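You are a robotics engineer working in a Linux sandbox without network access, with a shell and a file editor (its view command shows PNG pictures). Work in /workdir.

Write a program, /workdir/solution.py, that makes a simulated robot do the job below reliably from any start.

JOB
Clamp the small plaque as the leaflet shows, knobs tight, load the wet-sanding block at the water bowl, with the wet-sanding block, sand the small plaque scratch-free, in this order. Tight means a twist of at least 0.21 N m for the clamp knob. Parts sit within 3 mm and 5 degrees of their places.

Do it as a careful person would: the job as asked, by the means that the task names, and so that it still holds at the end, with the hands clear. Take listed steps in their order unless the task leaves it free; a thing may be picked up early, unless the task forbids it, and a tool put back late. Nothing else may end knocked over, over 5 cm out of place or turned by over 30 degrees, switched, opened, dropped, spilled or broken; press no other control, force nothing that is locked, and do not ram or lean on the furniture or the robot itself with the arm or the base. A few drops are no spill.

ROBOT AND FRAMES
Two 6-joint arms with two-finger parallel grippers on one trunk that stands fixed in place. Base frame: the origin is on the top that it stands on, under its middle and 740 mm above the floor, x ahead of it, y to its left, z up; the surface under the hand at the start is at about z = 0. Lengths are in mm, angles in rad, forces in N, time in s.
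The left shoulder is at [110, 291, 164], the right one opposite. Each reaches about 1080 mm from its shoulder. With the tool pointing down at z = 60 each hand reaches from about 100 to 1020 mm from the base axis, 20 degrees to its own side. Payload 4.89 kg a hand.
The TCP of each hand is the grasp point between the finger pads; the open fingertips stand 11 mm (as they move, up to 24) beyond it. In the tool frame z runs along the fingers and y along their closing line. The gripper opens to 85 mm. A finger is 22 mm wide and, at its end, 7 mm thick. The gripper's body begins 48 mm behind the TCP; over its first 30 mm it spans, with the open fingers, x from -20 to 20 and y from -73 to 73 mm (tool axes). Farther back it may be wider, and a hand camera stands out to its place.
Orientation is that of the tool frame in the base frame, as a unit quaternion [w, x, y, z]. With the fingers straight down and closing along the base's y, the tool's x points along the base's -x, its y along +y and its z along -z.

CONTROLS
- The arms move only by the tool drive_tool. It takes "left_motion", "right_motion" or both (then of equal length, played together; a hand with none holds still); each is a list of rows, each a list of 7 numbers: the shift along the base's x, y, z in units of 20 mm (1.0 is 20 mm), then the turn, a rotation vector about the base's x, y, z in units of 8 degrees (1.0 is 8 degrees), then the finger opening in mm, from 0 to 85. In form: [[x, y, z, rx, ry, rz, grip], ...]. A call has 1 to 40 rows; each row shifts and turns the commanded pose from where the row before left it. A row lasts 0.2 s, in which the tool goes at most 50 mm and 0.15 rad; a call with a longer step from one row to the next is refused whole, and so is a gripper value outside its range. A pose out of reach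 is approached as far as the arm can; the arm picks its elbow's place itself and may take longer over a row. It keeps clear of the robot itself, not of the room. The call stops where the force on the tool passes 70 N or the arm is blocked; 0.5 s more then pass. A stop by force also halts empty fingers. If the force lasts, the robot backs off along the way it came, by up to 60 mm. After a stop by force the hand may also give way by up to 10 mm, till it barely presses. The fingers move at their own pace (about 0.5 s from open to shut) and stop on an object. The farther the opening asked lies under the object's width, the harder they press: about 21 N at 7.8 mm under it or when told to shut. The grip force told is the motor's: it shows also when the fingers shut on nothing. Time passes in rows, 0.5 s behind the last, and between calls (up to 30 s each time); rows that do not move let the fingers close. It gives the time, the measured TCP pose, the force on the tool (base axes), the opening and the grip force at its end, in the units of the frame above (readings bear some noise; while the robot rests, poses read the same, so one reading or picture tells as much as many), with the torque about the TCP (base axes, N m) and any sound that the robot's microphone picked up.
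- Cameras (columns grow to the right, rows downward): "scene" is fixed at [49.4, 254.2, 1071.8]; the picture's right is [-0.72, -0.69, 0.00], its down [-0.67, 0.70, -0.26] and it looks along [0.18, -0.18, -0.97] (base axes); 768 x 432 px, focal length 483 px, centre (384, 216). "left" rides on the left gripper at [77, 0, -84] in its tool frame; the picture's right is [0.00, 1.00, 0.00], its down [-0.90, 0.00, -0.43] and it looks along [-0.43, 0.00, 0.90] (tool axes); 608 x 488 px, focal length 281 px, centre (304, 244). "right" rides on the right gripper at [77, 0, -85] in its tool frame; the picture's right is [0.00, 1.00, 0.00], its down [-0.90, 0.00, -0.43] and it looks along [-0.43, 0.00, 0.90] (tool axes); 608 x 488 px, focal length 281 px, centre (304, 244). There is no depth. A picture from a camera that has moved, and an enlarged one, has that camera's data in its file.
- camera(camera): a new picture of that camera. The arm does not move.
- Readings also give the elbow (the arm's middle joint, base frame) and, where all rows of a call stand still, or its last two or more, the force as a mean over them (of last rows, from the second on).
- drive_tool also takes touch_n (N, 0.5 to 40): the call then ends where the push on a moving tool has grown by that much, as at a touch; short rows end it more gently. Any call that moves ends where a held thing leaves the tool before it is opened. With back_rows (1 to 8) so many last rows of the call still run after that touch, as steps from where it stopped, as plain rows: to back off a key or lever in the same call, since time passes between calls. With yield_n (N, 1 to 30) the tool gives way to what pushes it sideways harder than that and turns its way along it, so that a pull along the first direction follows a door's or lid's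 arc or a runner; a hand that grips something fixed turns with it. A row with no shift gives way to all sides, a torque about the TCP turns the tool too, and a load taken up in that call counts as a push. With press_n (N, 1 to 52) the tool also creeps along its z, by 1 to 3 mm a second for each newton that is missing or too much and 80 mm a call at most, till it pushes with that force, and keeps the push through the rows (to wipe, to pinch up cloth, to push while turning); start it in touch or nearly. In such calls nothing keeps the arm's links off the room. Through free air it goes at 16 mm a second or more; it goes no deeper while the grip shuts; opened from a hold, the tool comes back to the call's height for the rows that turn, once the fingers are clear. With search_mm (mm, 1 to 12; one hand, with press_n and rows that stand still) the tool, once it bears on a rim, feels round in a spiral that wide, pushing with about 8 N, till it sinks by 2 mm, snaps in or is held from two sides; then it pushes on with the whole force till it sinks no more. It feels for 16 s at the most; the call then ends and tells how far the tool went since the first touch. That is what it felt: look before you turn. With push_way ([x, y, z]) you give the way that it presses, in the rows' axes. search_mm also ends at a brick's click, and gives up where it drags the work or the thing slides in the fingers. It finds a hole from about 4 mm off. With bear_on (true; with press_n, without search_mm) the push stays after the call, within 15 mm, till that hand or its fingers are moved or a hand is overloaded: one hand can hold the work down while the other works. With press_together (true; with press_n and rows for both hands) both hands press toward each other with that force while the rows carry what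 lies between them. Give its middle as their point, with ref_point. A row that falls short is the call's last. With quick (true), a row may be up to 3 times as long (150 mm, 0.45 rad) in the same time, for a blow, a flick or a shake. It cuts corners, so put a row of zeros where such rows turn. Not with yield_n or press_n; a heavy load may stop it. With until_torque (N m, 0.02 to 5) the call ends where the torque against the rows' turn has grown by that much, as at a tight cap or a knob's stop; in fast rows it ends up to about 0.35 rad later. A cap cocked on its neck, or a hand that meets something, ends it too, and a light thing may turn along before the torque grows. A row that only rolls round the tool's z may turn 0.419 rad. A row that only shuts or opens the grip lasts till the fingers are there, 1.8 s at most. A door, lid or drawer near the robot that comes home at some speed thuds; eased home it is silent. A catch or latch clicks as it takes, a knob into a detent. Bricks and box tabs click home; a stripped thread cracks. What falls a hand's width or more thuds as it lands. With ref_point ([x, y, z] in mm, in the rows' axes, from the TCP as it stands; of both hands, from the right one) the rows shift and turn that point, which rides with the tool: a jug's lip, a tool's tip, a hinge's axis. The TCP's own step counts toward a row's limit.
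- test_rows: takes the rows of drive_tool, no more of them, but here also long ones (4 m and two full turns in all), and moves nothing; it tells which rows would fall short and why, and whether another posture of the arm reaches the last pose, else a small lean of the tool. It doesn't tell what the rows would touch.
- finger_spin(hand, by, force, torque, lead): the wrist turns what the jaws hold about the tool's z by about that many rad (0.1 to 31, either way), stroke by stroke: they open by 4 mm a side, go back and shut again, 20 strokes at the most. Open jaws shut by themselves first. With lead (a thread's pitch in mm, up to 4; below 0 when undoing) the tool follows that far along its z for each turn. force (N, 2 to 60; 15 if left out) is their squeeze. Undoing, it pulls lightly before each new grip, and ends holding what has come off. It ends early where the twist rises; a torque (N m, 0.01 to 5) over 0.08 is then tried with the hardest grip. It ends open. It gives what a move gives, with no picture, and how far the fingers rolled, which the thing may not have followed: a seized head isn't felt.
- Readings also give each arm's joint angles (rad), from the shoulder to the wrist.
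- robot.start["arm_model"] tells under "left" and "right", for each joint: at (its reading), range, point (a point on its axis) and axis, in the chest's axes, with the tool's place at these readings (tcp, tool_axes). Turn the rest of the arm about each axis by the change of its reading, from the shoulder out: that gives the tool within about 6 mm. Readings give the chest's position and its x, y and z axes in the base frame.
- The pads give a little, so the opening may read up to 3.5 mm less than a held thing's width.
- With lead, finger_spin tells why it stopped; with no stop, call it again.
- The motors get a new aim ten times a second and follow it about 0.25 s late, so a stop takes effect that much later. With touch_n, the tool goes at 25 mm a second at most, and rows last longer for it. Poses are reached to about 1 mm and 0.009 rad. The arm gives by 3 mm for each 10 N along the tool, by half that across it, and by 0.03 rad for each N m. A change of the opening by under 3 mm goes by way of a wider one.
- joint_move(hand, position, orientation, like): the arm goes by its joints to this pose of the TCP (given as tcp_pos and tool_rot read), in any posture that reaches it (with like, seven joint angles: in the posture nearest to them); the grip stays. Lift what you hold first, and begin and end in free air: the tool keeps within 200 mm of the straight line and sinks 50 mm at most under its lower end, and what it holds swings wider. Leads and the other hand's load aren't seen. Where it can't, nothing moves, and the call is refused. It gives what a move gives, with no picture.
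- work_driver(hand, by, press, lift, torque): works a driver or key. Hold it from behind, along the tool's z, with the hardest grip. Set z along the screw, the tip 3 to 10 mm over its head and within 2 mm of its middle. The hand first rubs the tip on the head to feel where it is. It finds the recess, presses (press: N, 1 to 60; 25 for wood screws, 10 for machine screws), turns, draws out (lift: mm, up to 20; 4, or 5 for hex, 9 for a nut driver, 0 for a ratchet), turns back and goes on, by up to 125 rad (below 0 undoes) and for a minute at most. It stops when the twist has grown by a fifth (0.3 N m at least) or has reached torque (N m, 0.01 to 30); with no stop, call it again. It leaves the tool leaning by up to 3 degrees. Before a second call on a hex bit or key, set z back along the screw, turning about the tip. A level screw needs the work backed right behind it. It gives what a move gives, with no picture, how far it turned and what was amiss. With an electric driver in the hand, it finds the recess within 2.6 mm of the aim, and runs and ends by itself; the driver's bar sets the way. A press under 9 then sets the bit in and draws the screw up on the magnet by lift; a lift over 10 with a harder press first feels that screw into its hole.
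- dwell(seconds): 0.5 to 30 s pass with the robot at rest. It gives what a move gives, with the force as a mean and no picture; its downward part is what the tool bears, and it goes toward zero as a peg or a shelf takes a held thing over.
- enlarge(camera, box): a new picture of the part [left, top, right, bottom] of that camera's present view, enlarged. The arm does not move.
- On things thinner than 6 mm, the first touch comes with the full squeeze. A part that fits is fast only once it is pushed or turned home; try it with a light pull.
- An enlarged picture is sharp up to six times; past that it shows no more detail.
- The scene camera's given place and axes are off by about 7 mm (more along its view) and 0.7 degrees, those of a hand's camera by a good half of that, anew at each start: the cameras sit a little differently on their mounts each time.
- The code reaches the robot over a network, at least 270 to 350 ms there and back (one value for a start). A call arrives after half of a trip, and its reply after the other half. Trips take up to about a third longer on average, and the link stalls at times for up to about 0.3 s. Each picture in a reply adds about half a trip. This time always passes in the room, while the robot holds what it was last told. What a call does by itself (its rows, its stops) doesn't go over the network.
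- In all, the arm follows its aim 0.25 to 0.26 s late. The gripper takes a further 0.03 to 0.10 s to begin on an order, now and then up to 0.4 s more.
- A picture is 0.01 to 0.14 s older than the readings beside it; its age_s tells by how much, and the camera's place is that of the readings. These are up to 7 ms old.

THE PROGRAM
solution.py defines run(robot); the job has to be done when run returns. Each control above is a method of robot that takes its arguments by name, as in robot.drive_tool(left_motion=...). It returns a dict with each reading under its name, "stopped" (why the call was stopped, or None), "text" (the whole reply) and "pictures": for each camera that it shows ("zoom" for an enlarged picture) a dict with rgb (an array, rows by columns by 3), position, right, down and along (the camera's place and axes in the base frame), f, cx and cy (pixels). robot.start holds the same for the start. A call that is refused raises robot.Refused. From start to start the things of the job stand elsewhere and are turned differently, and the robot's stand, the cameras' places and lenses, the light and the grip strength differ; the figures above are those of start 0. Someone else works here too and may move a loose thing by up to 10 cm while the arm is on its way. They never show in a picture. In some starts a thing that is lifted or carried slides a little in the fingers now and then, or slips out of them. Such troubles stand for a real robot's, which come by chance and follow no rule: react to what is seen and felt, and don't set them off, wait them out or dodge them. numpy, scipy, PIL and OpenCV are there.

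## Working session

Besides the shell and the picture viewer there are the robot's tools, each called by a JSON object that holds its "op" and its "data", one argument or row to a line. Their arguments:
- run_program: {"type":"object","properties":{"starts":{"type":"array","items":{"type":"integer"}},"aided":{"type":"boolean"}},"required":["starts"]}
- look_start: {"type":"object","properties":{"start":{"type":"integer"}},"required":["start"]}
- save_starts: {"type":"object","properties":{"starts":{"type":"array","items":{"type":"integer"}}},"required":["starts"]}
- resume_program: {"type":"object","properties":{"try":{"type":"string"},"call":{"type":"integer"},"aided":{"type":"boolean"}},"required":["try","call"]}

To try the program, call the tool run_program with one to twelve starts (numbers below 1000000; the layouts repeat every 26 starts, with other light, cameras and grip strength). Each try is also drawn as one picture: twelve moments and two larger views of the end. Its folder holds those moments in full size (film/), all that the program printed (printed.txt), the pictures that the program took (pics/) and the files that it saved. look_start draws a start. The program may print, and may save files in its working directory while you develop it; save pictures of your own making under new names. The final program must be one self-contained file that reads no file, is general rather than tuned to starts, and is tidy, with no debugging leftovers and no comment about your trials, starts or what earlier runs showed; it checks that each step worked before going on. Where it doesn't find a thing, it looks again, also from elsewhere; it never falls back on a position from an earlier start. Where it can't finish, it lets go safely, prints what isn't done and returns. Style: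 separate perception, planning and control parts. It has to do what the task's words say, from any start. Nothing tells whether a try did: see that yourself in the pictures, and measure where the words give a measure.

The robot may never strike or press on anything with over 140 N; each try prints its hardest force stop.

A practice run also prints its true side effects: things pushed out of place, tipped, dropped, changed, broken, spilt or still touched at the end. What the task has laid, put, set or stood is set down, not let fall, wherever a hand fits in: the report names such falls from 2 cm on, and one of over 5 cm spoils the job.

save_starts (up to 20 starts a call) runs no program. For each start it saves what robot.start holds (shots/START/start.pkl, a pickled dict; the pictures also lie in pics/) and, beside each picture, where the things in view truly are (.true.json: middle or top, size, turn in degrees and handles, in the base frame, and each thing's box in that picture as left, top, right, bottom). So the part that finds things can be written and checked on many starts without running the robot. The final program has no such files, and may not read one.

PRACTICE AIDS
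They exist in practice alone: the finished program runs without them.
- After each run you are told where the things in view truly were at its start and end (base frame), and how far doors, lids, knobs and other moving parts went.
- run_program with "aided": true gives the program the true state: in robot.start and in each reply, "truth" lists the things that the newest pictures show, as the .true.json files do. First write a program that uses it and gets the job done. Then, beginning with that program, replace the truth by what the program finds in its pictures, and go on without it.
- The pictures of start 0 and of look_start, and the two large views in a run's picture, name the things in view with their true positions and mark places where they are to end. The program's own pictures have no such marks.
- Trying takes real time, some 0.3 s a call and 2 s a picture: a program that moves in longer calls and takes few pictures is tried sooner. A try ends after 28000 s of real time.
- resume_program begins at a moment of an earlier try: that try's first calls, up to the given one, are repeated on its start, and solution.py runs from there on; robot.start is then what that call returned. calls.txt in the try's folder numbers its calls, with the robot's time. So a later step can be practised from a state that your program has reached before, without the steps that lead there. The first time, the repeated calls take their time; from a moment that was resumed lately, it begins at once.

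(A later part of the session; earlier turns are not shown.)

```bash
cd /workdir && cat src/a_geometry.py src/a2_things.py
```

```text
"""Clamp the plaque in the wet-sanding jig, wet the block and sand the plaque clear.

Lengths are in mm, angles in rad. A pose is a 4 x 4 matrix in the base frame.
The parts of this file: geometry, perception, planning, control, the job.
"""
import contextlib
import functools
import itertools
from dataclasses import dataclass, field, replace

import cv2
import numpy as np
from scipy.spatial.transform import Rotation

# ----------------------------------------------------------------------------
# Geometry
# ----------------------------------------------------------------------------

SIDES = ("right", "left")
UP = np.array([0.0, 0.0, 1.0])
DOWN = np.diag([-1.0, 1.0, -1.0, 1.0])
deg = np.radians
inv = np.linalg.inv


class Setback(Exception):
    """A step did not work; it may be tried again."""


class Slip(Setback):
    """A held thing has left the fingers."""


class Failure(Exception):
    """The job cannot be finished."""


def shift(x=0.0, y=0.0, z=0.0):
    pose = np.eye(4)
    pose[:3, 3] = x, y, z
    return pose


def turn(x=0.0, y=0.0, z=0.0):
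    pose = np.eye(4)
    pose[:3, :3] = Rotation.from_rotvec([x, y, z]).as_matrix()
    return pose


def twist(step):
    return shift(*step[:3]) @ turn(*step[3:])


def flat(x, y, z=0.0, yaw=0.0):
    return shift(x, y, z) @ turn(z=yaw)


def raised(pose, by):
    return shift(z=by) @ pose


def yaw_of(pose):
    return np.arctan2(pose[1, 0], pose[0, 0])


def wrap(angle):
    return (angle + np.pi) % (2 * np.pi) - np.pi


def apply(pose, points):
    return np.asarray(points, float) @ pose[:3, :3].T + pose[:3, 3]


def rotation_between(start, goal):
    return Rotation.from_matrix(goal[:3, :3] @ start[:3, :3].T).as_rotvec()


def distance(a, b):
    return float(np.linalg.norm(a[:3, 3] - b[:3, 3]))


def angle(a, b):
    return float(np.linalg.norm(rotation_between(a, b)))


def unit(vectors):
    return vectors / np.maximum(np.linalg.norm(vectors, axis=-1, keepdims=True), 1e-9)


def line(start, goal, stride):
    """Poses on the straight way from start to goal, at most stride apart."""
    way, spin = goal[:3, 3] - start[:3, 3], rotation_between(start, goal)
    count = int(np.ceil(max(np.linalg.norm(way) / stride, np.linalg.norm(spin) / 0.1, 1)))
    return [shift(*(start[:3, 3] + t * way)) @ turn(*(t * spin)) @ shift(*-start[:3, 3]) @ start
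            for t in np.arange(1, count + 1) / count]


def circle(radius, count):
    angles = np.arange(count) * 2 * np.pi / count
    return radius * np.stack([np.cos(angles), np.sin(angles)], 1)


def box(length, width, corner=0.0):
    """A rectangle's outline, anticlockwise, with its corners cut off."""
    a, b = length / 2, width / 2
    half = [(a, corner - b), (a, b - corner), (a - corner, b), (corner - a, b)] if corner else [(a, -b), (a, b)]
    return np.array(half + [(-x, -y) for x, y in half])


def prism(outline, low, high):
    """The lower, then the upper corners of an upright prism."""
    return np.array([(x, y, z) for z in (low, high) for x, y in outline], float)


# ----------------------------------------------------------------------------
# The things of the job
# ----------------------------------------------------------------------------

@dataclass(eq=False)
class Kind:
    """A kind of thing. Its frame lies in the middle of its underside, x along its length."""
    name: str
    size: tuple            # length, width and height overall
    outline: np.ndarray    # of the body that shows in pictures ...
    low: float             # ... which reaches from this height ...
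    high: float            # ... to this one
    layer: str             # the picture's layer in which that body stands out
    levels: tuple          # that layer's value where it is surely not, and where it surely is
    contrast: float        # the weakest edge that counts
    slack: float           # how far a true edge may lie from the outline
    least_match: float     # the poorest template match that is worth a closer look
    reddest: float = 1.0   # what is redder than this is something else
    round: bool = False
    shades: tuple = ()            # of its layer, above one of which it stands alone; else midway between the levels
    least_support: float = 0.7    # the share of its visible outline that has to show as an edge
    foot: np.ndarray = None       # the corners of a dark part under the body
    ups: tuple = ((0, 0, 1),)     # the directions in its frame that may point up when it is at rest

    def __post_init__(self):
        self.middle = (self.low + self.high) / 2 * UP
        self.hull = prism(self.outline, 0, self.size[2])
        if self.foot is not None:
            self.hull = np.concatenate([prism(self.outline, self.low, self.size[2]), self.foot])
        lows, highs = np.split(prism(self.outline, self.low, self.high), 2)
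        faces = unit(np.cross(lows - np.roll(lows, 1, 0), UP))
        samples = []
        for k, face in enumerate(faces):
            for start, end, other in ((highs[k - 1], highs[k], UP), (lows[k - 1], lows[k], -UP),
                                      (lows[k - 1], highs[k - 1], faces[k - 1])):
                length = np.linalg.norm(end - start)
                count = max(int(length / 3.5), int(length > 0))
                samples += [(point, unit(end - start), face, other) for point in np.linspace(start, end, count + 2)[1:-1]]
        self.edges = np.array(samples)

    def silhouette(self, eye):
        """Points on the edges that bound the body as seen from eye, with the edges' ways and outward normals."""
        points, ways, one, two = np.moveaxis(self.edges, 1, 0)
        chosen = (((eye - points) * one).sum(1) > 0) != (((eye - points) * two).sum(1) > 0)
        return points[chosen], ways[chosen], (one + two)[chosen]

    def lowest(self, pose):
        return apply(pose, self.hull)[:, 2].min()

    def resting(self, up):
        """The pose on the table, over the origin, in which a direction of the thing's frame points up."""
        axis = unit(np.cross(up, UP)) if abs(up[2]) < 0.999 else np.array([0.0, 1.0, 0.0])
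        pose = turn(*(axis * np.arccos(np.clip(up[2], -1, 1)))) @ shift(*-self.middle)
        return raised(pose, -self.lowest(pose))


JAW_OUTLINE = np.array([(45, -26), (45, 26), (-45, 26), (-33.3, 14.2), (-33.3, -14.2), (-45, -26)])
JAW = Kind("jig jaw", (91, 52, 12), JAW_OUTLINE, 0.5, 12.4, "blue", (0.08, 0.18), 0.04, 1.2, 0.5)
KNOB = Kind("clamp knob", (32, 32, 20), circle(15.9, 36), 6.2, 19.8, "dark", (0.08, 0.24), 0.04, 1.5, 0.55, 0.07,
            round=True, shades=(0, 0.15, 0.3, 0.45, 0.6, 0.75), least_support=0.85, foot=prism(circle(9, 12), 0, 6),
            ups=((0, 0, 1), (0, 0, -1), (1, 0, 0), (0.65, 0, 0.76)))
PLAQUE = Kind("plaque", (124, 52, 18), box(124, 52, 13), 0, 18, "yellow", (0.05, 0.095), 0.02, 1.8, 0.45, 0.125)
BLOCK = Kind("sanding block", (62, 40, 42), box(59, 37.2, 2), 13, 41, "orange", (0.17, 0.27), 0.05, 2.0, 0.6,
             foot=prism(box(62, 40), 0, 13), ups=((0, 0, 1), (0, 0, -1), (1, 0, 0), (0, 1, 0)))
BOWL = Kind("water bowl", (141, 141, 45), circle(70.5, 60), 45, 45, "light", (-0.02, 0.02), 0.04, 2.5, 0.35, 0.1, True)
JIG = Kind("jig", (310, 120, 16), box(96, 56), 16.4, 16.4, "dark", (0.2, 0.45), 0.12, 0.8, 0.8, 0.1)
STUD = replace(KNOB, name="stud", size=(8, 8, 46))

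JAW_HOLE = 27.5      # of the stud's hole, along a jaw
STUD_AT = 124.0      # of the studs, along the jig
THREAD_PITCH = 1.25
THREAD_LENGTH = 7.6  # by which a knob goes down from where its thread takes
THREAD_ANGLE = 2 * np.pi * THREAD_LENGTH / THREAD_PITCH
BOWL_FLOOR, BOWL_WALL = 5.0, 12.0


@dataclass(eq=False)
class Thing:
    kind: Kind
    pose: np.ndarray
    loose: bool = True
    home: np.ndarray = None    # where it lay when it was first gripped
    fumbles: int = 0           # attempts to take it since it was last moved

    @property
    def middle(self):
        return apply(self.pose, self.kind.middle)

    @property
    def upright(self):
        return self.pose[2, 2] > (0.995 if self.kind.round else 0.87)

    def distance(self, points):
        size = np.array(self.kind.size, float)
        beyond = np.abs(apply(inv(self.pose @ shift(z=size[2] / 2)), points))
        if self.kind.round:
            beyond[..., 0], beyond[..., 1] = np.hypot(beyond[..., 0], beyond[..., 1]), 0
        beyond -= size / 2
        if self.kind is BOWL:
            beyond[..., 0] = np.maximum(beyond[..., 0], -beyond[..., 0] - BOWL_WALL)
        return np.linalg.norm(np.maximum(beyond, 0), axis=-1) + np.minimum(beyond.max(-1), 0)

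    def corners(self):
        return apply(self.pose, self.kind.hull)


@dataclass
class Leaflet:
    """The leaflet's stand: a wedge whose frame lies in the middle of its front foot, x to the back."""
    pose: np.ndarray
    doubt: float    # how much farther it may reach to each side
    WIDTH, DEPTH, HEIGHT, LEAN = 420.0, 193.0, 265.0, deg(30)

    def distance(self, points):
        x, y, z = np.moveaxis(apply(inv(self.pose), points), -1, 0)
        return np.max([z * np.sin(self.LEAN) - x * np.cos(self.LEAN), x - self.DEPTH, z - self.HEIGHT,
                       np.abs(y) - self.WIDTH / 2 - self.doubt], axis=0)

    def corners(self):
        section = [(4, 0), (self.HEIGHT * np.tan(self.LEAN), self.HEIGHT), (self.DEPTH, 0)]
        return apply(self.pose, [(x, y, z) for x, z in section for y in (-self.WIDTH / 2, self.WIDTH / 2)])
```

```bash
cd /workdir && cat src/b_percept.py
```

```text
# ----------------------------------------------------------------------------
# Perception
# ----------------------------------------------------------------------------

LAYERS = {
    "colour": lambda r, g, b: np.stack([r, g, b], -1),
    "light": lambda r, g, b: np.log((r + g + b) / 3 + 0.1),
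    "dark": lambda r, g, b: -np.log(np.max([r, g, b], axis=0) + 0.25),
    "blue": lambda r, g, b: (b - r) / (b + r + 0.2),
    "yellow": lambda r, g, b: np.maximum((r + g - 2 * b) / (r + g + 2 * b + 0.2), -0.02),
    "orange": lambda r, g, b: np.maximum((r - b) / (r + b + 0.2), 0.0),
    "red": lambda r, g, b: (r - g) / (r + g + 0.1)}


class View:
    """A picture with its camera's pose, balanced so that the table is about 1 in each colour."""

    def __init__(self, picture, camera):
        self.camera = camera
        self.focal = float(picture["f"])
        self.centre = np.array([picture["cx"], picture["cy"]], float) - 0.5
        rgb = np.asarray(picture["rgb"], np.float32)[..., :3]
        self.rgb = cv2.GaussianBlur(rgb, (0, 0), 0.7) / table_colour(rgb)
        self.hidden, self.ruled_out = np.zeros((2, *rgb.shape[:2]), np.uint8)

    def features(self):
        grey = np.clip(150 * (self.rgb.mean(2) + 0.1), 0, 255).astype(np.uint8)
        spots, marks = cv2.SIFT_create(contrastThreshold=0.015).detectAndCompute(grey, 1 - self.hidden)
        return np.array([spot.pt for spot in spots]).reshape(-1, 2), marks

    def pixels(self, local):
        """The pixels of points that are given in the camera's frame."""
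        return self.centre + self.focal * local[..., :2] / np.maximum(local[..., 2:], 1.0)

    def project(self, points):
        return self.pixels(apply(inv(self.camera), points))

    def rays(self, pixels):
        local = np.concatenate([(pixels - self.centre) / self.focal, np.ones((len(pixels), 1))], 1)
        return unit(local @ self.camera[:3, :3].T)

    def sample(self, layer, pixels, skip=0):
        """A layer's values at a grid of pixels; NaN outside the picture, where it is hidden and in the mask skip."""
        u, v = (np.clip(pixels[..., k], -9, 9999).astype(np.float32) for k in (0, 1))
        values = LAYERS[layer](*np.moveaxis(cv2.remap(self.rgb, u, v, cv2.INTER_LINEAR), -1, 0))
        values[cv2.remap(self.hidden | skip, u, v, cv2.INTER_NEAREST, borderValue=1) > 0] = np.nan
        return values

    def plan(self, layer, xs, ys, z, frame=np.eye(4), skip=0):
        """A layer as it would look from straight above, on a level at height z; rows run along y."""
        x, y = np.meshgrid(xs, ys)
        return self.sample(layer, self.project(apply(frame, np.stack([x, y, np.full_like(x, z)], -1))), skip)

    def paint(self, mask, points):
        """Fill the picture of a convex body in a mask."""
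        local = apply(inv(self.camera), points)
        pairs = [(a, b) for a in local[local[:, 2] >= 10] for b in local[local[:, 2] < 10]]
        cuts = [a + (b - a) * (10 - a[2]) / (b[2] - a[2]) for a, b in pairs]
        local = np.array([*local[local[:, 2] >= 10], *cuts])
        if len(local) > 2:
            corners = np.clip(self.pixels(local), -2e4, 2e4).round().astype(np.int32)
            cv2.fillConvexPoly(mask, cv2.convexHull(corners), 1)

    def hide(self, points):
        """Mark a body that stands in front of the things."""
        self.paint(self.hidden, points)

    def rule_out(self, points):
        """Mark a body in whose picture no thing is to be looked for."""
        self.paint(self.ruled_out, points)

    def hide_spheres(self, spheres):
        for *centre, radius in spheres:
            sight = unit(centre - self.camera[:3, 3])
            side = unit(np.cross(sight, [0.3, 0.5, 0.8]))
            self.hide(centre + circle(1.08 * radius, 12) @ np.array([side, np.cross(sight, side)]))


def camera_pose(picture):
    pose = np.eye(4)
    axes = np.array([picture[key] for key in ("right", "down", "along")], float).T
    pose[:3, :3] = Rotation.from_matrix(axes).as_matrix()
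    pose[:3, 3] = picture["position"]
    return pose


def table_colour(rgb):
    """The colour of the plain, light surfaces that fill most of a picture."""
    pixels = rgb[::4, ::4].reshape(-1, 3) + 1
    grey = pixels.mean(1)
    plain = np.ptp(pixels, axis=1) < 0.42 * grey
    light = grey > 0.45 * np.percentile(grey, 90)
    chosen = pixels[plain & light] if (plain & light).sum() > 200 else pixels
    shade = np.median(chosen / chosen.mean(1, keepdims=True), axis=0)
    return (shade * np.median(chosen.mean(1))).astype(np.float32)


@dataclass
class Fit:
    """A pose found in pictures: the share of the outline that is in sight, and of that, the share that fits."""
    kind: Kind
    pose: np.ndarray
    seen: float
    support: float

    @property
    def good(self):
        return self.seen >= 0.3 and self.support >= 0.7

    @property
    def sure(self):
        return self.seen >= 0.4 and self.support >= self.kind.least_support

    @property
    def merit(self):
        return self.support * np.sqrt(self.seen)


def find_edges(view, kind, local, reach):
    """Search across a kind's silhouette, posed at local in the camera's frame, for the edge in the picture."""
    eye = inv(local)[:3, 3]
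    points, ways, normals = kind.silhouette(eye)
    pixels = view.pixels(apply(local, points))
    along = unit(view.pixels(apply(local, points + 0.1 * ways)) - pixels)
    across = np.stack([along[:, 1], -along[:, 0]], 1)
    outward = view.pixels(apply(local, points + 0.1 * normals)) - pixels
    across *= np.sign((across * outward).sum(1, keepdims=True))
    scale = view.focal / max(local[2, 3], 40.0)
    span = np.ceil(max(reach * scale, 2.0)) + 1
    steps = np.arange(-span, span + 0.1, 0.5)
    profile = view.sample(kind.layer, pixels[:, None] + across[:, None] * steps[:, None])
    visible = np.isfinite(profile[:, np.abs(steps) <= 2]).all(1)
    if kind.foot is not None and unit(eye)[2] < 0.5:
        foot = cv2.convexHull(view.pixels(apply(local, kind.foot)).astype(np.float32))
        visible &= [cv2.pointPolygonTest(foot, tuple(pixel), False) < 0 for pixel in pixels]
    drop, steps = np.nan_to_num(profile[:, :-4] - profile[:, 4:]), steps[2:-2]
    best = (drop * (1 - 0.3 * np.abs(steps) / span)).argmax(1)
    strength = drop[np.arange(len(best)), best]
    weight = np.clip(drop - 0.6 * strength[:, None], 0, None) * (np.abs(steps - steps[best, None]) <= 2)
    offset = (weight * steps).sum(1) / np.maximum(weight.sum(1), 1e-9)
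    found = visible & (strength > kind.contrast)
    pixels = sharpen(view, pixels + across * offset[:, None], across)
    return Edges(points[found], pixels[found], across[found], visible.sum(), len(points), max(1.0, kind.slack * scale))


def sharpen(view, pixels, across):
    """Move edge points to where the colours of both sides are mixed half and half."""
    steps = np.arange(-3, 3.1, 0.5)
    colours = view.sample("colour", pixels[:, None] + across[:, None] * steps[:, None])
    step = colours[:, :1] - colours[:, -1:]
    share = ((colours - colours[:, -1:]) * step).sum(-1) / ((step ** 2).sum(-1) + 1e-4)
    offset = np.nan_to_num(0.5 * (np.clip(share, 0, 1) - 0.5).sum(1))
    return pixels + across * np.clip(offset, -1.5, 1.5)[:, None]


@dataclass
class Edges:
    points: np.ndarray
    pixels: np.ndarray
    across: np.ndarray
    visible: int
    total: int
    tolerance: float

    def misses(self, view, local):
        return ((view.pixels(apply(local, self.points)) - self.pixels) * self.across).sum(1)


def align(views, kind, seen_as, sigma, reaches):
    """Adjust parameters, each with a prior of zero and sigma, till the outline lies on the pictures' edges.

    seen_as(parameters) gives the thing's pose in each view's camera frame.
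    """
    sigma = np.asarray(sigma, float)
    scaled = np.zeros(np.count_nonzero(sigma))
    spread = np.diag(sigma)[:, sigma > 0]

    def misses(values):
        return np.concatenate([e.misses(view, local) for e, view, local in zip(edges, views, seen_as(spread @ values))])

    for reach in reaches:
        edges = [find_edges(view, kind, local, reach) for view, local in zip(views, seen_as(spread @ scaled))]
        tolerance = np.concatenate([np.full(len(e.points), e.tolerance) for e in edges])
        for softness in (reach, reach / 2, 0.5, 0.5):
            miss = misses(scaled)
            slopes = np.stack([(misses(scaled + 1e-4 * step) - miss) / 1e-4 for step in np.eye(len(scaled))], 1)
            weighted = slopes.T / (1 + (miss / (softness * tolerance)) ** 2)
            scaled = scaled - np.linalg.solve(weighted @ slopes + np.eye(len(scaled)), weighted @ miss + scaled)
    visible = sum(e.visible for e in edges)
    support = (np.abs(misses(scaled)) < tolerance).sum() / max(visible, 1)
    return spread @ scaled, visible / sum(e.total for e in edges), support


ON_A_LEVEL = (20, 20, 0, 0, 0, 0.3)
ANYHOW = (20, 20, 20, 0.3, 0.3, 0.3)
UNROLLED = (20, 20, 20, 0.005, 0.3, 0.3)
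IN_THE_FINGERS = (6, 0.5, 4, 0.005, 0.12, 0.01)
NEAR, FAR, VERY_FAR = (2, 2, 2), (8, 5, 3, 2), (14, 8, 4, 2)    # how far each round of a fit looks for edges


def fit_pose(views, kind, pose, sigma=ON_A_LEVEL, frame=None, ranges=(NEAR, FAR)):
    """Refine a pose. It may change by about sigma along and about the axes of frame (else level ones in its middle)."""
    if frame is None:
        frame = flat(*apply(pose, kind.middle), yaw_of(pose))
    rest = inv(frame) @ pose
    cameras = [inv(view.camera) @ frame for view in views]

    def seen_as(step):
        moved = twist(step) @ rest
        return [camera @ moved for camera in cameras]

    results = [align(views, kind, seen_as, sigma, reaches) for reaches in ranges]
    step, seen, support = max(results, key=lambda result: result[2])
    return Fit(kind, frame @ twist(step) @ rest, seen, support)


def calibrate(views, jig):
    """Find how a camera's mount is off, and the jig's pose, from views of the jig's pad."""
    def seen_as(step):
        return [inv(view.camera @ twist(step[:6])) @ jig @ flat(step[6], step[7], 0, step[8]) for view in views]

    step, seen, support = align(views, JIG, seen_as, [4, 4, 4, 0.01, 0.01, 0.01, 10, 10, 0.1], (12, 8, 4, 2, 2))
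    return twist(step[:6]), Fit(JIG, jig @ flat(step[6], step[7], 0, step[8]), seen, support)


CELL = 2.5


def grid(area):
    """The xs and ys of a plan's cells over an area (x from, x to, y from, y to) and some way round it."""
    return np.arange(area[0] - 80, area[1] + 80, CELL), np.arange(area[2] - 80, area[3] + 80, CELL)


def too_red(view, kind, xs, ys):
    return cv2.GaussianBlur(np.nan_to_num(view.plan("red", xs, ys, kind.middle[2])), (0, 0), 3) >= kind.reddest


def likeness(view, kind, xs, ys):
    """For each cell of a plan, how much it looks like the kind, from 0 to 1; NaN where it is unseen."""
    plan = view.plan(kind.layer, xs, ys, kind.middle[2], skip=view.ruled_out)
    unseen = np.isnan(plan)
    if kind.layer == "dark":
        size = int(kind.size[1] * 1.8 / CELL) if kind is KNOB else 36
        plan = plan - cv2.morphologyEx(np.where(unseen, 0, plan), cv2.MORPH_OPEN, np.ones((size, size), np.uint8))
    elif kind.layer == "light":
        plan = np.where(unseen, 0, plan)
        plan = plan - cv2.GaussianBlur(plan, (0, 0), 2)
    like = np.clip((plan - kind.levels[0]) / (kind.levels[1] - kind.levels[0]), 0, 1) * ~too_red(view, kind, xs, ys)
    return np.where(unseen, np.nan, like).astype(np.float32)


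def template(kind, yaw):
    """Masks of what lies just inside and just outside a kind's outline in a plan."""
    half = int((np.linalg.norm(kind.outline, axis=1).max() + 16) / CELL)
    corners = kind.outline @ turn(z=yaw)[:2, :2].T / CELL + half
    body = cv2.fillPoly(np.zeros((2 * half + 1,) * 2, np.uint8), [(corners * 16).round().astype(np.int32)], 1, shift=4)
    inside, outside = (CELL * cv2.distanceTransform(mask, cv2.DIST_L2, 5) for mask in (body, 1 - body))
    if kind is BOWL:
        masks = (inside > 0) & (inside <= 6), (outside > 0) & (outside <= 6)
    else:
        masks = inside > 3, (outside > 4) & (outside < 14)
    return [(mask / mask.sum()).astype(np.float32) for mask in masks]


def detect(view, kind, area, most=4):
    """The sure fits of things of a kind that stand upright on the table within an area, the best first."""
    xs, ys = grid(area)
    like = likeness(view, kind, xs, ys)
    inner, outer = np.nan_to_num(like, nan=0.3), np.nan_to_num(like, nan=0.5)
    yaws = [0.0] if kind.round else deg(np.arange(0, 180, 12))
    scores = np.array([cv2.filter2D(inner, -1, core) - cv2.filter2D(outer, -1, ring)
                       for core, ring in (template(kind, yaw) for yaw in yaws)])
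    score, fits = scores.max(0), []
    for _ in range(most):
        row, column = np.unravel_index(score.argmax(), score.shape)
        if score[row, column] < kind.least_match:
            break
        yaw = yaws[scores[:, row, column].argmax()]
        starts = [flat(xs[column], ys[row], 0, yaw + half) for half in ((0, np.pi) if kind is JAW else (0,))]
        fits.append(max((fit_pose([view], kind, start) for start in starts), key=lambda fit: fit.support))
        cv2.circle(score, (int(column), int(row)), int(0.8 * kind.size[1] / CELL), 0, -1)
    return sorted((fit for fit in fits if fit.sure), key=lambda fit: -fit.merit)


def blobs(plan, shade):
    """Middle, size and distinctness of each patch of a plan that lies above a shade."""
    above = cv2.morphologyEx((plan > shade).astype(np.uint8), cv2.MORPH_OPEN, np.ones((3, 3)))
    count, labels, sizes, middles = cv2.connectedComponentsWithStats(above)
    for label in range(1, count):
        if sizes[label, cv2.CC_STAT_AREA] > 30:
            apart = cv2.distanceTransform((labels != label).astype(np.uint8), cv2.DIST_L2, 3)
            inside = np.median(plan[apart == 0])
            around = np.percentile(np.nan_to_num(plan[(apart > 1.5) & (apart < 4)], nan=inside), 65)
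            yield middles[label], sizes[label, cv2.CC_STAT_AREA], inside - around


def sightings(view, kind, area):
    """Places on the lines of sight to whatever has about a kind's colour and size, the most distinct first."""
    if kind in (JIG, BOWL):
        return [apply(fit.pose, kind.middle) for fit in detect(view, kind, area)]
    xs, ys = grid(area)
    plan = view.plan(kind.layer, xs, ys, kind.middle[2], skip=view.ruled_out)
    plan[too_red(view, kind, xs, ys) & np.isfinite(plan)] = 0
    found = [blob for shade in kind.shades or [np.mean(kind.levels)] for blob in blobs(plan, shade)]
    places = []
    for (u, v), cells, distinctness in sorted(found, key=lambda blob: -blob[2]):
        place = np.array([xs[0] + CELL * u, ys[0] + CELL * v, kind.middle[2]])
        fitting = 0.25 < cells * CELL ** 2 / (kind.size[0] * kind.size[1]) < 2.5 and distinctness > 2 * kind.contrast
        if fitting and all(np.linalg.norm(place - other) > 20 for other in places):
            places.append(place)
    return places


def triangulate(views, kind, near):
    """The point at which the views' lines of sight to a thing near a place meet."""
    weights, pulls = [0.01 * np.eye(3)], [0.01 * near]
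    for view in views:
        places = sightings(view, kind, (near[0] - 40, near[0] + 40, near[1] - 40, near[1] + 40))
        for place in sorted(places, key=lambda place: np.linalg.norm(place - near))[:1]:
            if np.linalg.norm(place - near) < 60:
                sight = unit(place - view.camera[:3, 3])
                weights.append(np.eye(3) - np.outer(sight, sight))
                pulls.append(weights[-1] @ place)
    return np.linalg.solve(np.sum(weights, 0), np.sum(pulls, 0))


def foot_darkness(views, fit):
    """How dark the views are where a fit puts the thing's dark foot."""
    if fit.kind.foot is None:
        return 0.0
    middle = fit.kind.foot.mean(0)
    points = apply(fit.pose, middle + 0.7 * (fit.kind.foot - middle))[None]
    return float(np.mean([np.nan_to_num(view.sample("dark", view.project(points))) for view in views]))


def locate(views, kind, near, levels):
    """The best fit of a thing near a place: in any attitude, on one of some levels or leaning on something."""
    def worth(fit):
        return fit.support + 0.3 * foot_darkness(views, fit) + 0.02 * min(kind.lowest(fit.pose) + 2, 0)

    def best_leaning(poses):
        return max((fit_pose(views, kind, pose, ANYHOW, ranges=[FAR, VERY_FAR]) for pose in poses), key=worth)

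    x, y, z = triangulate(views, kind, near)
    fits = []
    for up in kind.ups:
        resting = kind.resting(up)
        level = min(levels, key=lambda level: abs(level + apply(resting, kind.middle)[2] - z))
        yaws = [0] if kind.round and abs(up[2]) == 1 else deg(np.arange(0, 360, 30))
        trials = [fit_pose(views, kind, flat(x, y, level, yaw) @ resting, ranges=[VERY_FAR]) for yaw in yaws]
        fits += sorted(trials, key=worth)[-4 // len(kind.ups):]
    lying = max(fits, key=worth)
    if kind in (JIG, BOWL):
        return lying
    leaning = best_leaning(fit.pose for fit in fits)
    if kind.foot is not None:
        leaning = best_leaning([leaning.pose, leaning.pose @ shift(*2 * kind.middle) @ turn(x=np.pi)])
    return leaning if worth(leaning) > worth(lying) + 0.08 else lying


def fit_held(view, kind, tool, hold):
    """The best fit of a thing that may have slid or swung between the fingers."""
    fits = []
    for aside, out, swing in itertools.product((0, -9, 9), (0, 8), deg([0, -7, 7, -15, 15])):
        fits.append(fit_pose([view], kind, tool @ shift(aside, 0, out) @ turn(y=swing) @ hold, IN_THE_FINGERS, tool))
        if fits[-1].good and fits[-1].support >= 0.85:
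            break
    return max(fits, key=lambda fit: fit.merit)


def nearest_twin(kind, pose, like):
    """Of the poses in which a thing would look the same, the one that is turned most like another."""
    if kind.round:
        return pose @ turn(z=yaw_of(inv(pose) @ like))
    twins = [pose] if kind is JAW else [pose, pose @ turn(z=np.pi)]
    return min(twins, key=lambda twin: angle(twin, like))


def best_attested(fits):
    """The best fit of each thing among fits from several views, the best attested thing first."""
    groups = []
    for fit in sorted(fits, key=lambda fit: -fit.merit):
        same = [group for group in groups if distance(group[0].pose, fit.pose) < 0.8 * fit.kind.size[1]]
        if same:
            same[0].append(fit)
        else:
            groups.append([fit])
    return [group[0] for group in sorted(groups, key=lambda group: -sum(fit.merit ** 4 for fit in group))]


def find_wall(view):
    """The y at which the light table ends at the dark side wall, or None."""
    ys = view.camera[1, 3] + np.arange(-30, 400, 2.0)
    plan = view.plan("light", np.arange(0, 720, 6.0), ys, 0.0)
    steps = [row[np.isfinite(row)] for row in plan[:-12] - plan[12:]]
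    score = np.convolve([np.percentile(row, 30) if len(row) > 25 else 0.0 for row in steps], np.ones(9) / 9, "same")
    return float(ys[score.argmax() + 6]) if score.max() > 0.2 else None


def raised_points(one, two):
    """Points in space that two views both show, found by matching their features."""
    (spots_one, marks_one), (spots_two, marks_two) = one.features, two.features
    if min(len(spots_one), len(spots_two)) < 10:
        return np.zeros((0, 3))
    matches = [a for a, b in cv2.BFMatcher().knnMatch(marks_one, marks_two, k=2) if a.distance < 0.8 * b.distance]
    first = one.rays(spots_one[[match.queryIdx for match in matches]])
    second = two.rays(spots_two[[match.trainIdx for match in matches]])
    base = two.camera[:3, 3] - one.camera[:3, 3]
    cosine = np.minimum((first * second).sum(1), 0.9999)
    depth_one = (first @ base - cosine * (second @ base)) / (1 - cosine ** 2)
    depth_two = (cosine * (first @ base) - second @ base) / (1 - cosine ** 2)
    a, b = one.camera[:3, 3] + first * depth_one[:, None], two.camera[:3, 3] + second * depth_two[:, None]
    sound = (np.linalg.norm(a - b, axis=1) < 8) & (np.minimum(depth_one, depth_two) > 0) & (cosine < 0.99)
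    return ((a + b) / 2)[sound & (a[:, 2] > 20)]


def find_leaflet(views):
    """The standing leaflet, from the points of its print, or None."""
    points = np.concatenate([raised_points(*pair) for pair in itertools.combinations(views, 2)])
    points = points[(points[:, 2] < Leaflet.HEIGHT) & (points[:, 0] > 300)]
    inliers, pose = points[:0], None
    for yaw in deg(np.arange(-30, 31)):
        local = apply(turn(z=-yaw), points)
        feet = local[:, 0] - local[:, 2] * np.tan(Leaflet.LEAN)
        alike = (np.abs(feet - feet[:, None]) < 6) & (np.abs(local[:, 1] - local[:, 1, None]) < 330)
        if alike.size and alike.sum(1).max() > len(inliers):
            chosen = alike[alike.sum(1).argmax()]
            inliers, pose = local[chosen], turn(z=yaw) @ shift(np.median(feet[chosen]))
    if len(inliers) < 15:
        return None
    low, high = np.sort(inliers[:, 1])[[1, -2]]
    return Leaflet(pose @ shift(y=(low + high) / 2), max(0.0, Leaflet.WIDTH - (high - low)) / 2)


def find_cloth(views, area):
    """The places in an area that something strongly red covers in each view that shows them."""
    xs, ys = np.arange(*area[:2], 6.0), np.arange(*area[2:], 6.0)
    reds = np.array([view.plan("red", xs, ys, 4.0) for view in views])
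    rows, columns = np.nonzero((reds > 0.25).any(0) & ~(reds < 0.15).any(0))
    return np.column_stack([xs[columns], ys[rows]])


def bare_table(views, pose, half):
    """Whether a square round a pose looked like bare table in the views."""
    steps = np.arange(-half, half + 1, 8.0)
    bare = np.zeros((len(steps),) * 2, bool)
    for view in views:
        blue, red, light = (view.plan(layer, steps, steps, 0.0, pose) for layer in ("blue", "red", "light"))
        bare |= (np.abs(blue) < 0.07) & (np.abs(red) < 0.06) & (light > -0.6)
    return bare.mean() > 0.97


def haze_share(views, pose):
    """The share of the plaque's top that no view shows as clear amber; scratched resin looks pale."""
    xs, ys = np.arange(-58, 59, 2.0), np.arange(-22, 23, 2.0)
    top = np.abs(xs) + np.abs(ys[:, None]) < 70
    amber = np.max([np.nan_to_num(view.plan("yellow", xs, ys, PLAQUE.high, pose)) for view in views], axis=0)
    return float((amber[top] < 0.2).mean())
```

```bash
cd /workdir && cat src/c_arm.py src/d_route.py
```

```text
# ----------------------------------------------------------------------------
# Planning
# ----------------------------------------------------------------------------

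HAND = {"right": 1.0, "left": -1.0}
ARM_FOOT = {"right": np.array([60.0, -420.0, 0.0]), "left": np.array([60.0, 420.0, 0.0])}
SHOULDER_HEIGHT, UPPER_ARM, FOREARM = 164.0, 425.0, 392.0
WRIST_OFFSET, WRIST_LINK, TOOL_LENGTH = 134.0, 100.0, 242.0

POLE = np.array([[0, 0, 0, 50], [0, 0, 45, 28]] + [[-0.27 * z, 0, 65 + z, 19] for z in range(0, 800, 25)], float)


def fingertip_reach(opening):
    """How far the fingertips stand beyond the TCP."""
    return float(np.interp(opening, [0, 32, 52, 70, 85], [23.9, 23.3, 20.7, 16.3, 11.0]))


def gripper_spheres(opening):
    """Rows of x, y, z, radius in the tool frame that cover the wrist's end, gripper and camera."""
    tip, half = fingertip_reach(opening), opening / 2
    rows = [[0, 0, -z, 40] for z in (262, 222, 182, 142, 110)] + [[0, 0, -80, 30], [45, 0, -115, 20]]
    rows += [[80, y, -97, 19] for y in (-30, 0, 30)]
    for s in (-1, 1):
        rows += [[0, s * (35 + 0.2 * opening), -63, 22], [0, s * (half + 10), tip - 45, 16],
                 [0, s * (half + 4), tip - 25, 12]]
        rows += [[x, s * (half + 3), tip - 6, 6] for x in (-6, 6)]
    return np.array(rows, float)


class ArmShape:
    """One arm at several tool poses: joint room and spheres (poses x spheres x 4)."""

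    def __init__(self, side, poses, opening=85.0, load=None):
        poses = np.asarray(poses).reshape(-1, 4, 4)
        s, foot = HAND[side], ARM_FOOT[side]
        along = poses[:, :3, 2]
        wrist = poses[:, :3, 3] - TOOL_LENGTH * along - foot
        radius = np.hypot(wrist[:, 0], wrist[:, 1])
        self.azimuth = (np.arctan2(wrist[:, 1], wrist[:, 0])
                        - np.arcsin(s * WRIST_OFFSET / np.maximum(radius, WRIST_OFFSET)))
        out = np.stack([np.cos(self.azimuth), np.sin(self.azimuth), 0 * radius], -1)
        across = np.cross(UP, out)
        link = unit(np.cross(along, across))
        knee = wrist - WRIST_LINK * link
        ahead, above = (knee * out).sum(-1), knee[:, 2] - SHOULDER_HEIGHT
        span = np.hypot(ahead, above)
        bend = np.arccos(np.clip((span ** 2 - UPPER_ARM ** 2 - FOREARM ** 2) / (2 * UPPER_ARM * FOREARM), -1, 1))
        lift = np.arctan2(ahead, above) - np.arctan2(FOREARM * np.sin(bend), UPPER_ARM + FOREARM * np.cos(bend))
        self.roll = np.arctan2((poses[:, :3, 0] * np.cross(along, link)).sum(-1),
                               -(poses[:, :3, 0] * link).sum(-1))
        self.joint_room = np.min([radius - WRIST_OFFSET - 8, UPPER_ARM + FOREARM - 8 - span, span - 155,
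                                  200 * (lift + 1.6), 200 * (deg(171) - np.abs(self.roll))], axis=0)

        inward = s * across
        shoulder = foot + SHOULDER_HEIGHT * UP + 0 * out
        elbow = shoulder + UPPER_ARM * (np.sin(lift)[:, None] * out + np.cos(lift)[:, None] * UP)
        knee = knee + foot

        def chain(start, end, count, size):
            centres = start[:, None] + (end - start)[:, None] * np.linspace(0, 1, count)[:, None]
            return np.concatenate([centres, np.full((len(poses), count, 1), float(size))], -1)

        def carried(rows):
            centres = np.einsum("nij,kj->nki", poses[:, :3, :3], rows[:, :3]) + poses[:, None, :3, 3]
            return np.concatenate([centres, np.broadcast_to(rows[:, 3:], (len(poses), len(rows), 1))], -1)

        self.trunk = np.concatenate([
            chain(shoulder - 164 * UP, shoulder - 160 * UP, 1, 76),
            chain(shoulder - 110 * UP, shoulder + 20 * UP, 4, 60),
            chain(shoulder + 50 * inward, shoulder + 158 * inward, 4, 60),
            chain(shoulder + 138 * inward, elbow + 138 * inward, 10, 50)], 1)
        self.forearm = np.concatenate([
            chain(elbow + 27 * inward, elbow + 147 * inward, 4, 57),
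            chain(elbow + 7 * inward, knee - 127 * inward, 10, 40),
            chain(knee - 150 * inward, knee - 50 * inward, 4, 42)], 1)
        hand = gripper_spheres(opening)
        self.hand = np.concatenate([chain(knee - 10 * link, knee + 60 * link, 3, 40), carried(hand)], 1)
        self.load = carried(np.zeros((0, 4)) if load is None else load)
        self.all = np.concatenate([self.trunk, self.forearm, self.hand, self.load], 1)


def sphere_gap(a, b):
    """The least gap between two sets of spheres; leading axes broadcast."""
    apart = np.linalg.norm(a[..., :, None, :3] - b[..., None, :, :3], axis=-1)
    return (apart - a[..., :, None, 3] - b[..., None, :, 3]).min((-1, -2))


def gripper_bodies(opening):
    """Convex bodies (their corners, in the tool frame) that a hand's own camera sees of its gripper."""
    tip, half = fingertip_reach(opening), opening / 2
    knuckle = 40 + 0.42 * opening

    def slab(*levels):
        return np.array([(x, y, z) for z, depth, span in levels for x in (-depth, depth) for y in span])

    bodies = [slab((-52, 21, (-knuckle, knuckle)), (-75, 40, (-knuckle, knuckle)))]
    finger = slab((tip + 1, 12, (half - 1, half + 8)), (tip - 38, 13, (half - 1, half + 14)))
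    links = slab((tip - 33, 15, (half - 2, half + 23)), (-50, 21, (8, knuckle)))
    return bodies + [body * [1, s, 1] for body in (finger, links) for s in (-1, 1)]


@dataclass
class Room:
    """What is known of the surroundings."""
    wall: float
    leaflet: Leaflet
    cloth: np.ndarray = field(default_factory=lambda: np.zeros((0, 2)))    # the places that it covers
    things: list = field(default_factory=list)
    tried: list = field(default_factory=list)    # side and tool pose of each grasp that was attempted

    def tries_at(self, side, pose):
        return sum(s == side and distance(p, pose) < 10 and angle(p, pose) < 0.15 for s, p in self.tried)

    def pinches_cloth(self, tool, opening):
        tips = apply(tool, [(x, y * opening, fingertip_reach(opening)) for x in (-8, 8) for y in (-0.55, -0.4, 0.4, 0.55)])
        return (np.linalg.norm(tips[:, None, :2] - self.cloth, axis=-1) < 6).any()

    def levels(self, place):
        """The heights at which something may rest near a place."""
        near = [t for t in self.things if t.distance(np.array([*place[:2], t.middle[2]])) < (65 if t.kind is BOWL else 10)]
        return [0.0] + [BOWL_FLOOR if t.kind is BOWL else t.pose[2, 3] + t.kind.size[2] for t in near]

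    def fixture_gap(self, spheres):
        """The gap to the side wall and the leaflet, for each pose."""
        gap = np.minimum(self.wall - spheres[..., 1], self.leaflet.distance(spheres[..., :3]))
        return (gap - spheres[..., 3]).min(-1)

    def thing_gap(self, spheres, ignore=()):
        """The gap to the things on the table, for each pose."""
        gaps = [(thing.distance(spheres[..., :3]) - spheres[..., 3]).min(-1)
                for thing in self.things if thing not in ignore]
        return np.min(gaps, axis=0) if gaps else np.full(spheres.shape[:-2], np.inf)


@dataclass
class Mover:
    """An arm as it is about to move: what it carries and what it has to keep clear of."""
    side: str
    room: Room
    opening: float = 85.0
    load: np.ndarray = None
    other: np.ndarray = None
    ignore: tuple = ()

    def shape(self, poses):
        return ArmShape(self.side, poses, self.opening, self.load)

    def margins(self, poses):
        """Spare room at each pose (poses x kinds of limit); below zero it is too tight."""
        arm = self.shape(poses)
        tool = np.concatenate([arm.hand, arm.load], 1)
        moving = np.concatenate([arm.trunk[:, 5:], arm.forearm, tool], 1)
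        return np.stack([
            arm.joint_room,
            sphere_gap(tool, arm.trunk) - 12,
            sphere_gap(moving, POLE) - 2,
            sphere_gap(moving, self.other) - 15,
            self.room.fixture_gap(moving) - 10,
            self.room.thing_gap(tool, self.ignore) - 2,
            np.where(arm.hand[..., 3] > 12, arm.hand[..., 2] - arm.hand[..., 3], np.inf).min(-1) - 4], -1)

    def margin(self, poses):
        return float(self.margins(poses).min())

    def glide(self, start, goal, bow=0.0, stride=32.0):
        """Poses from start to goal: straight, or with bow 1 on an arc round the arm's foot."""
        foot = ARM_FOOT[self.side]
        ends = self.shape([start, goal])
        yaws, tilts = zip(*map(yaw_and_tilt, (start, goal)))
        joints_way = np.diff(ends.roll + ends.azimuth)[0]
        spin = joints_way + wrap(yaws[1] - yaws[0] - joints_way)
        a, b = start[:3, 3] - foot, goal[:3, 3] - foot
        bearing, radius = np.arctan2([a[1], b[1]], [a[0], b[0]]), np.hypot([a[0], b[0]], [a[1], b[1]])
        length = np.linalg.norm(b - a)
        if bow:
            length = np.linalg.norm([radius.max() * np.ptp(bearing), np.ptp(radius), b[2] - a[2]])
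        count = int(np.ceil(max(length / stride, (abs(spin) + np.linalg.norm(tilts[1] - tilts[0])) / 0.13, 1)))
        poses = []
        for t in np.arange(1, count + 1) / count:
            place = a + t * (b - a)
            heading = np.interp(t, [0, 1], bearing)
            arc = np.interp(t, [0, 1], radius) * np.array([np.cos(heading), np.sin(heading)])
            place[:2] += bow * (arc - place[:2])
            poses.append(flat(*(foot + place), yaws[0] + t * spin) @ turn(*(tilts[0] + t * (tilts[1] - tilts[0]))) @ DOWN)
        return poses

    def routes(self, start, goal, tries=60):
        """Clear ways from start to goal, the plainest first."""
        allowed = np.minimum(self.margins([start, goal]).min(0) - 3, 0)
        for vias, bow in itertools.islice(self.detours(start, goal), tries):
            stops = [start, *vias, goal]
            if vias and (self.margins(vias) < allowed).any():
                continue
            path = [pose for a, b in zip(stops, stops[1:]) for pose in self.glide(a, b, bow)]
            if (self.margins(path) >= allowed).all():
                yield path

    @staticmethod
    def detours(start, goal):
        def placed(orientation, place):
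            pose = orientation.copy()
            pose[:3, 3] = place
            return pose

        a, b = start[:3, 3], goal[:3, 3]
        top = max(a[2], b[2])
        level = [placed(start, [*a[:2], top]), placed(goal, [*b[:2], top])]
        for vias in ([], level, [placed(goal, a)], [placed(start, b)]):
            yield from ((vias, 0.0), (vias, 1.0))
        chance = np.random.default_rng(0)
        for spread in itertools.count(60, 6):
            middle = (a + b) / 2 + [*chance.uniform(-spread, spread, 2), 0]
            middle[2] = top + chance.choice([0, 1]) * chance.uniform(0, spread)
            ends = [[start], [goal], [start, goal]][chance.integers(3)]
            yield [placed(end, middle) for end in ends], float(chance.integers(2))


def yaw_and_tilt(pose):
    """Split a tool's orientation into a turn about the vertical and a tilt that rides with it."""
    x, y, z, w = Rotation.from_matrix((pose @ DOWN)[:3, :3]).as_quat()
    yaw = wrap(2 * np.arctan2(z, w))
    return yaw, Rotation.from_matrix((turn(z=-yaw) @ pose @ DOWN)[:3, :3]).as_rotvec()
```

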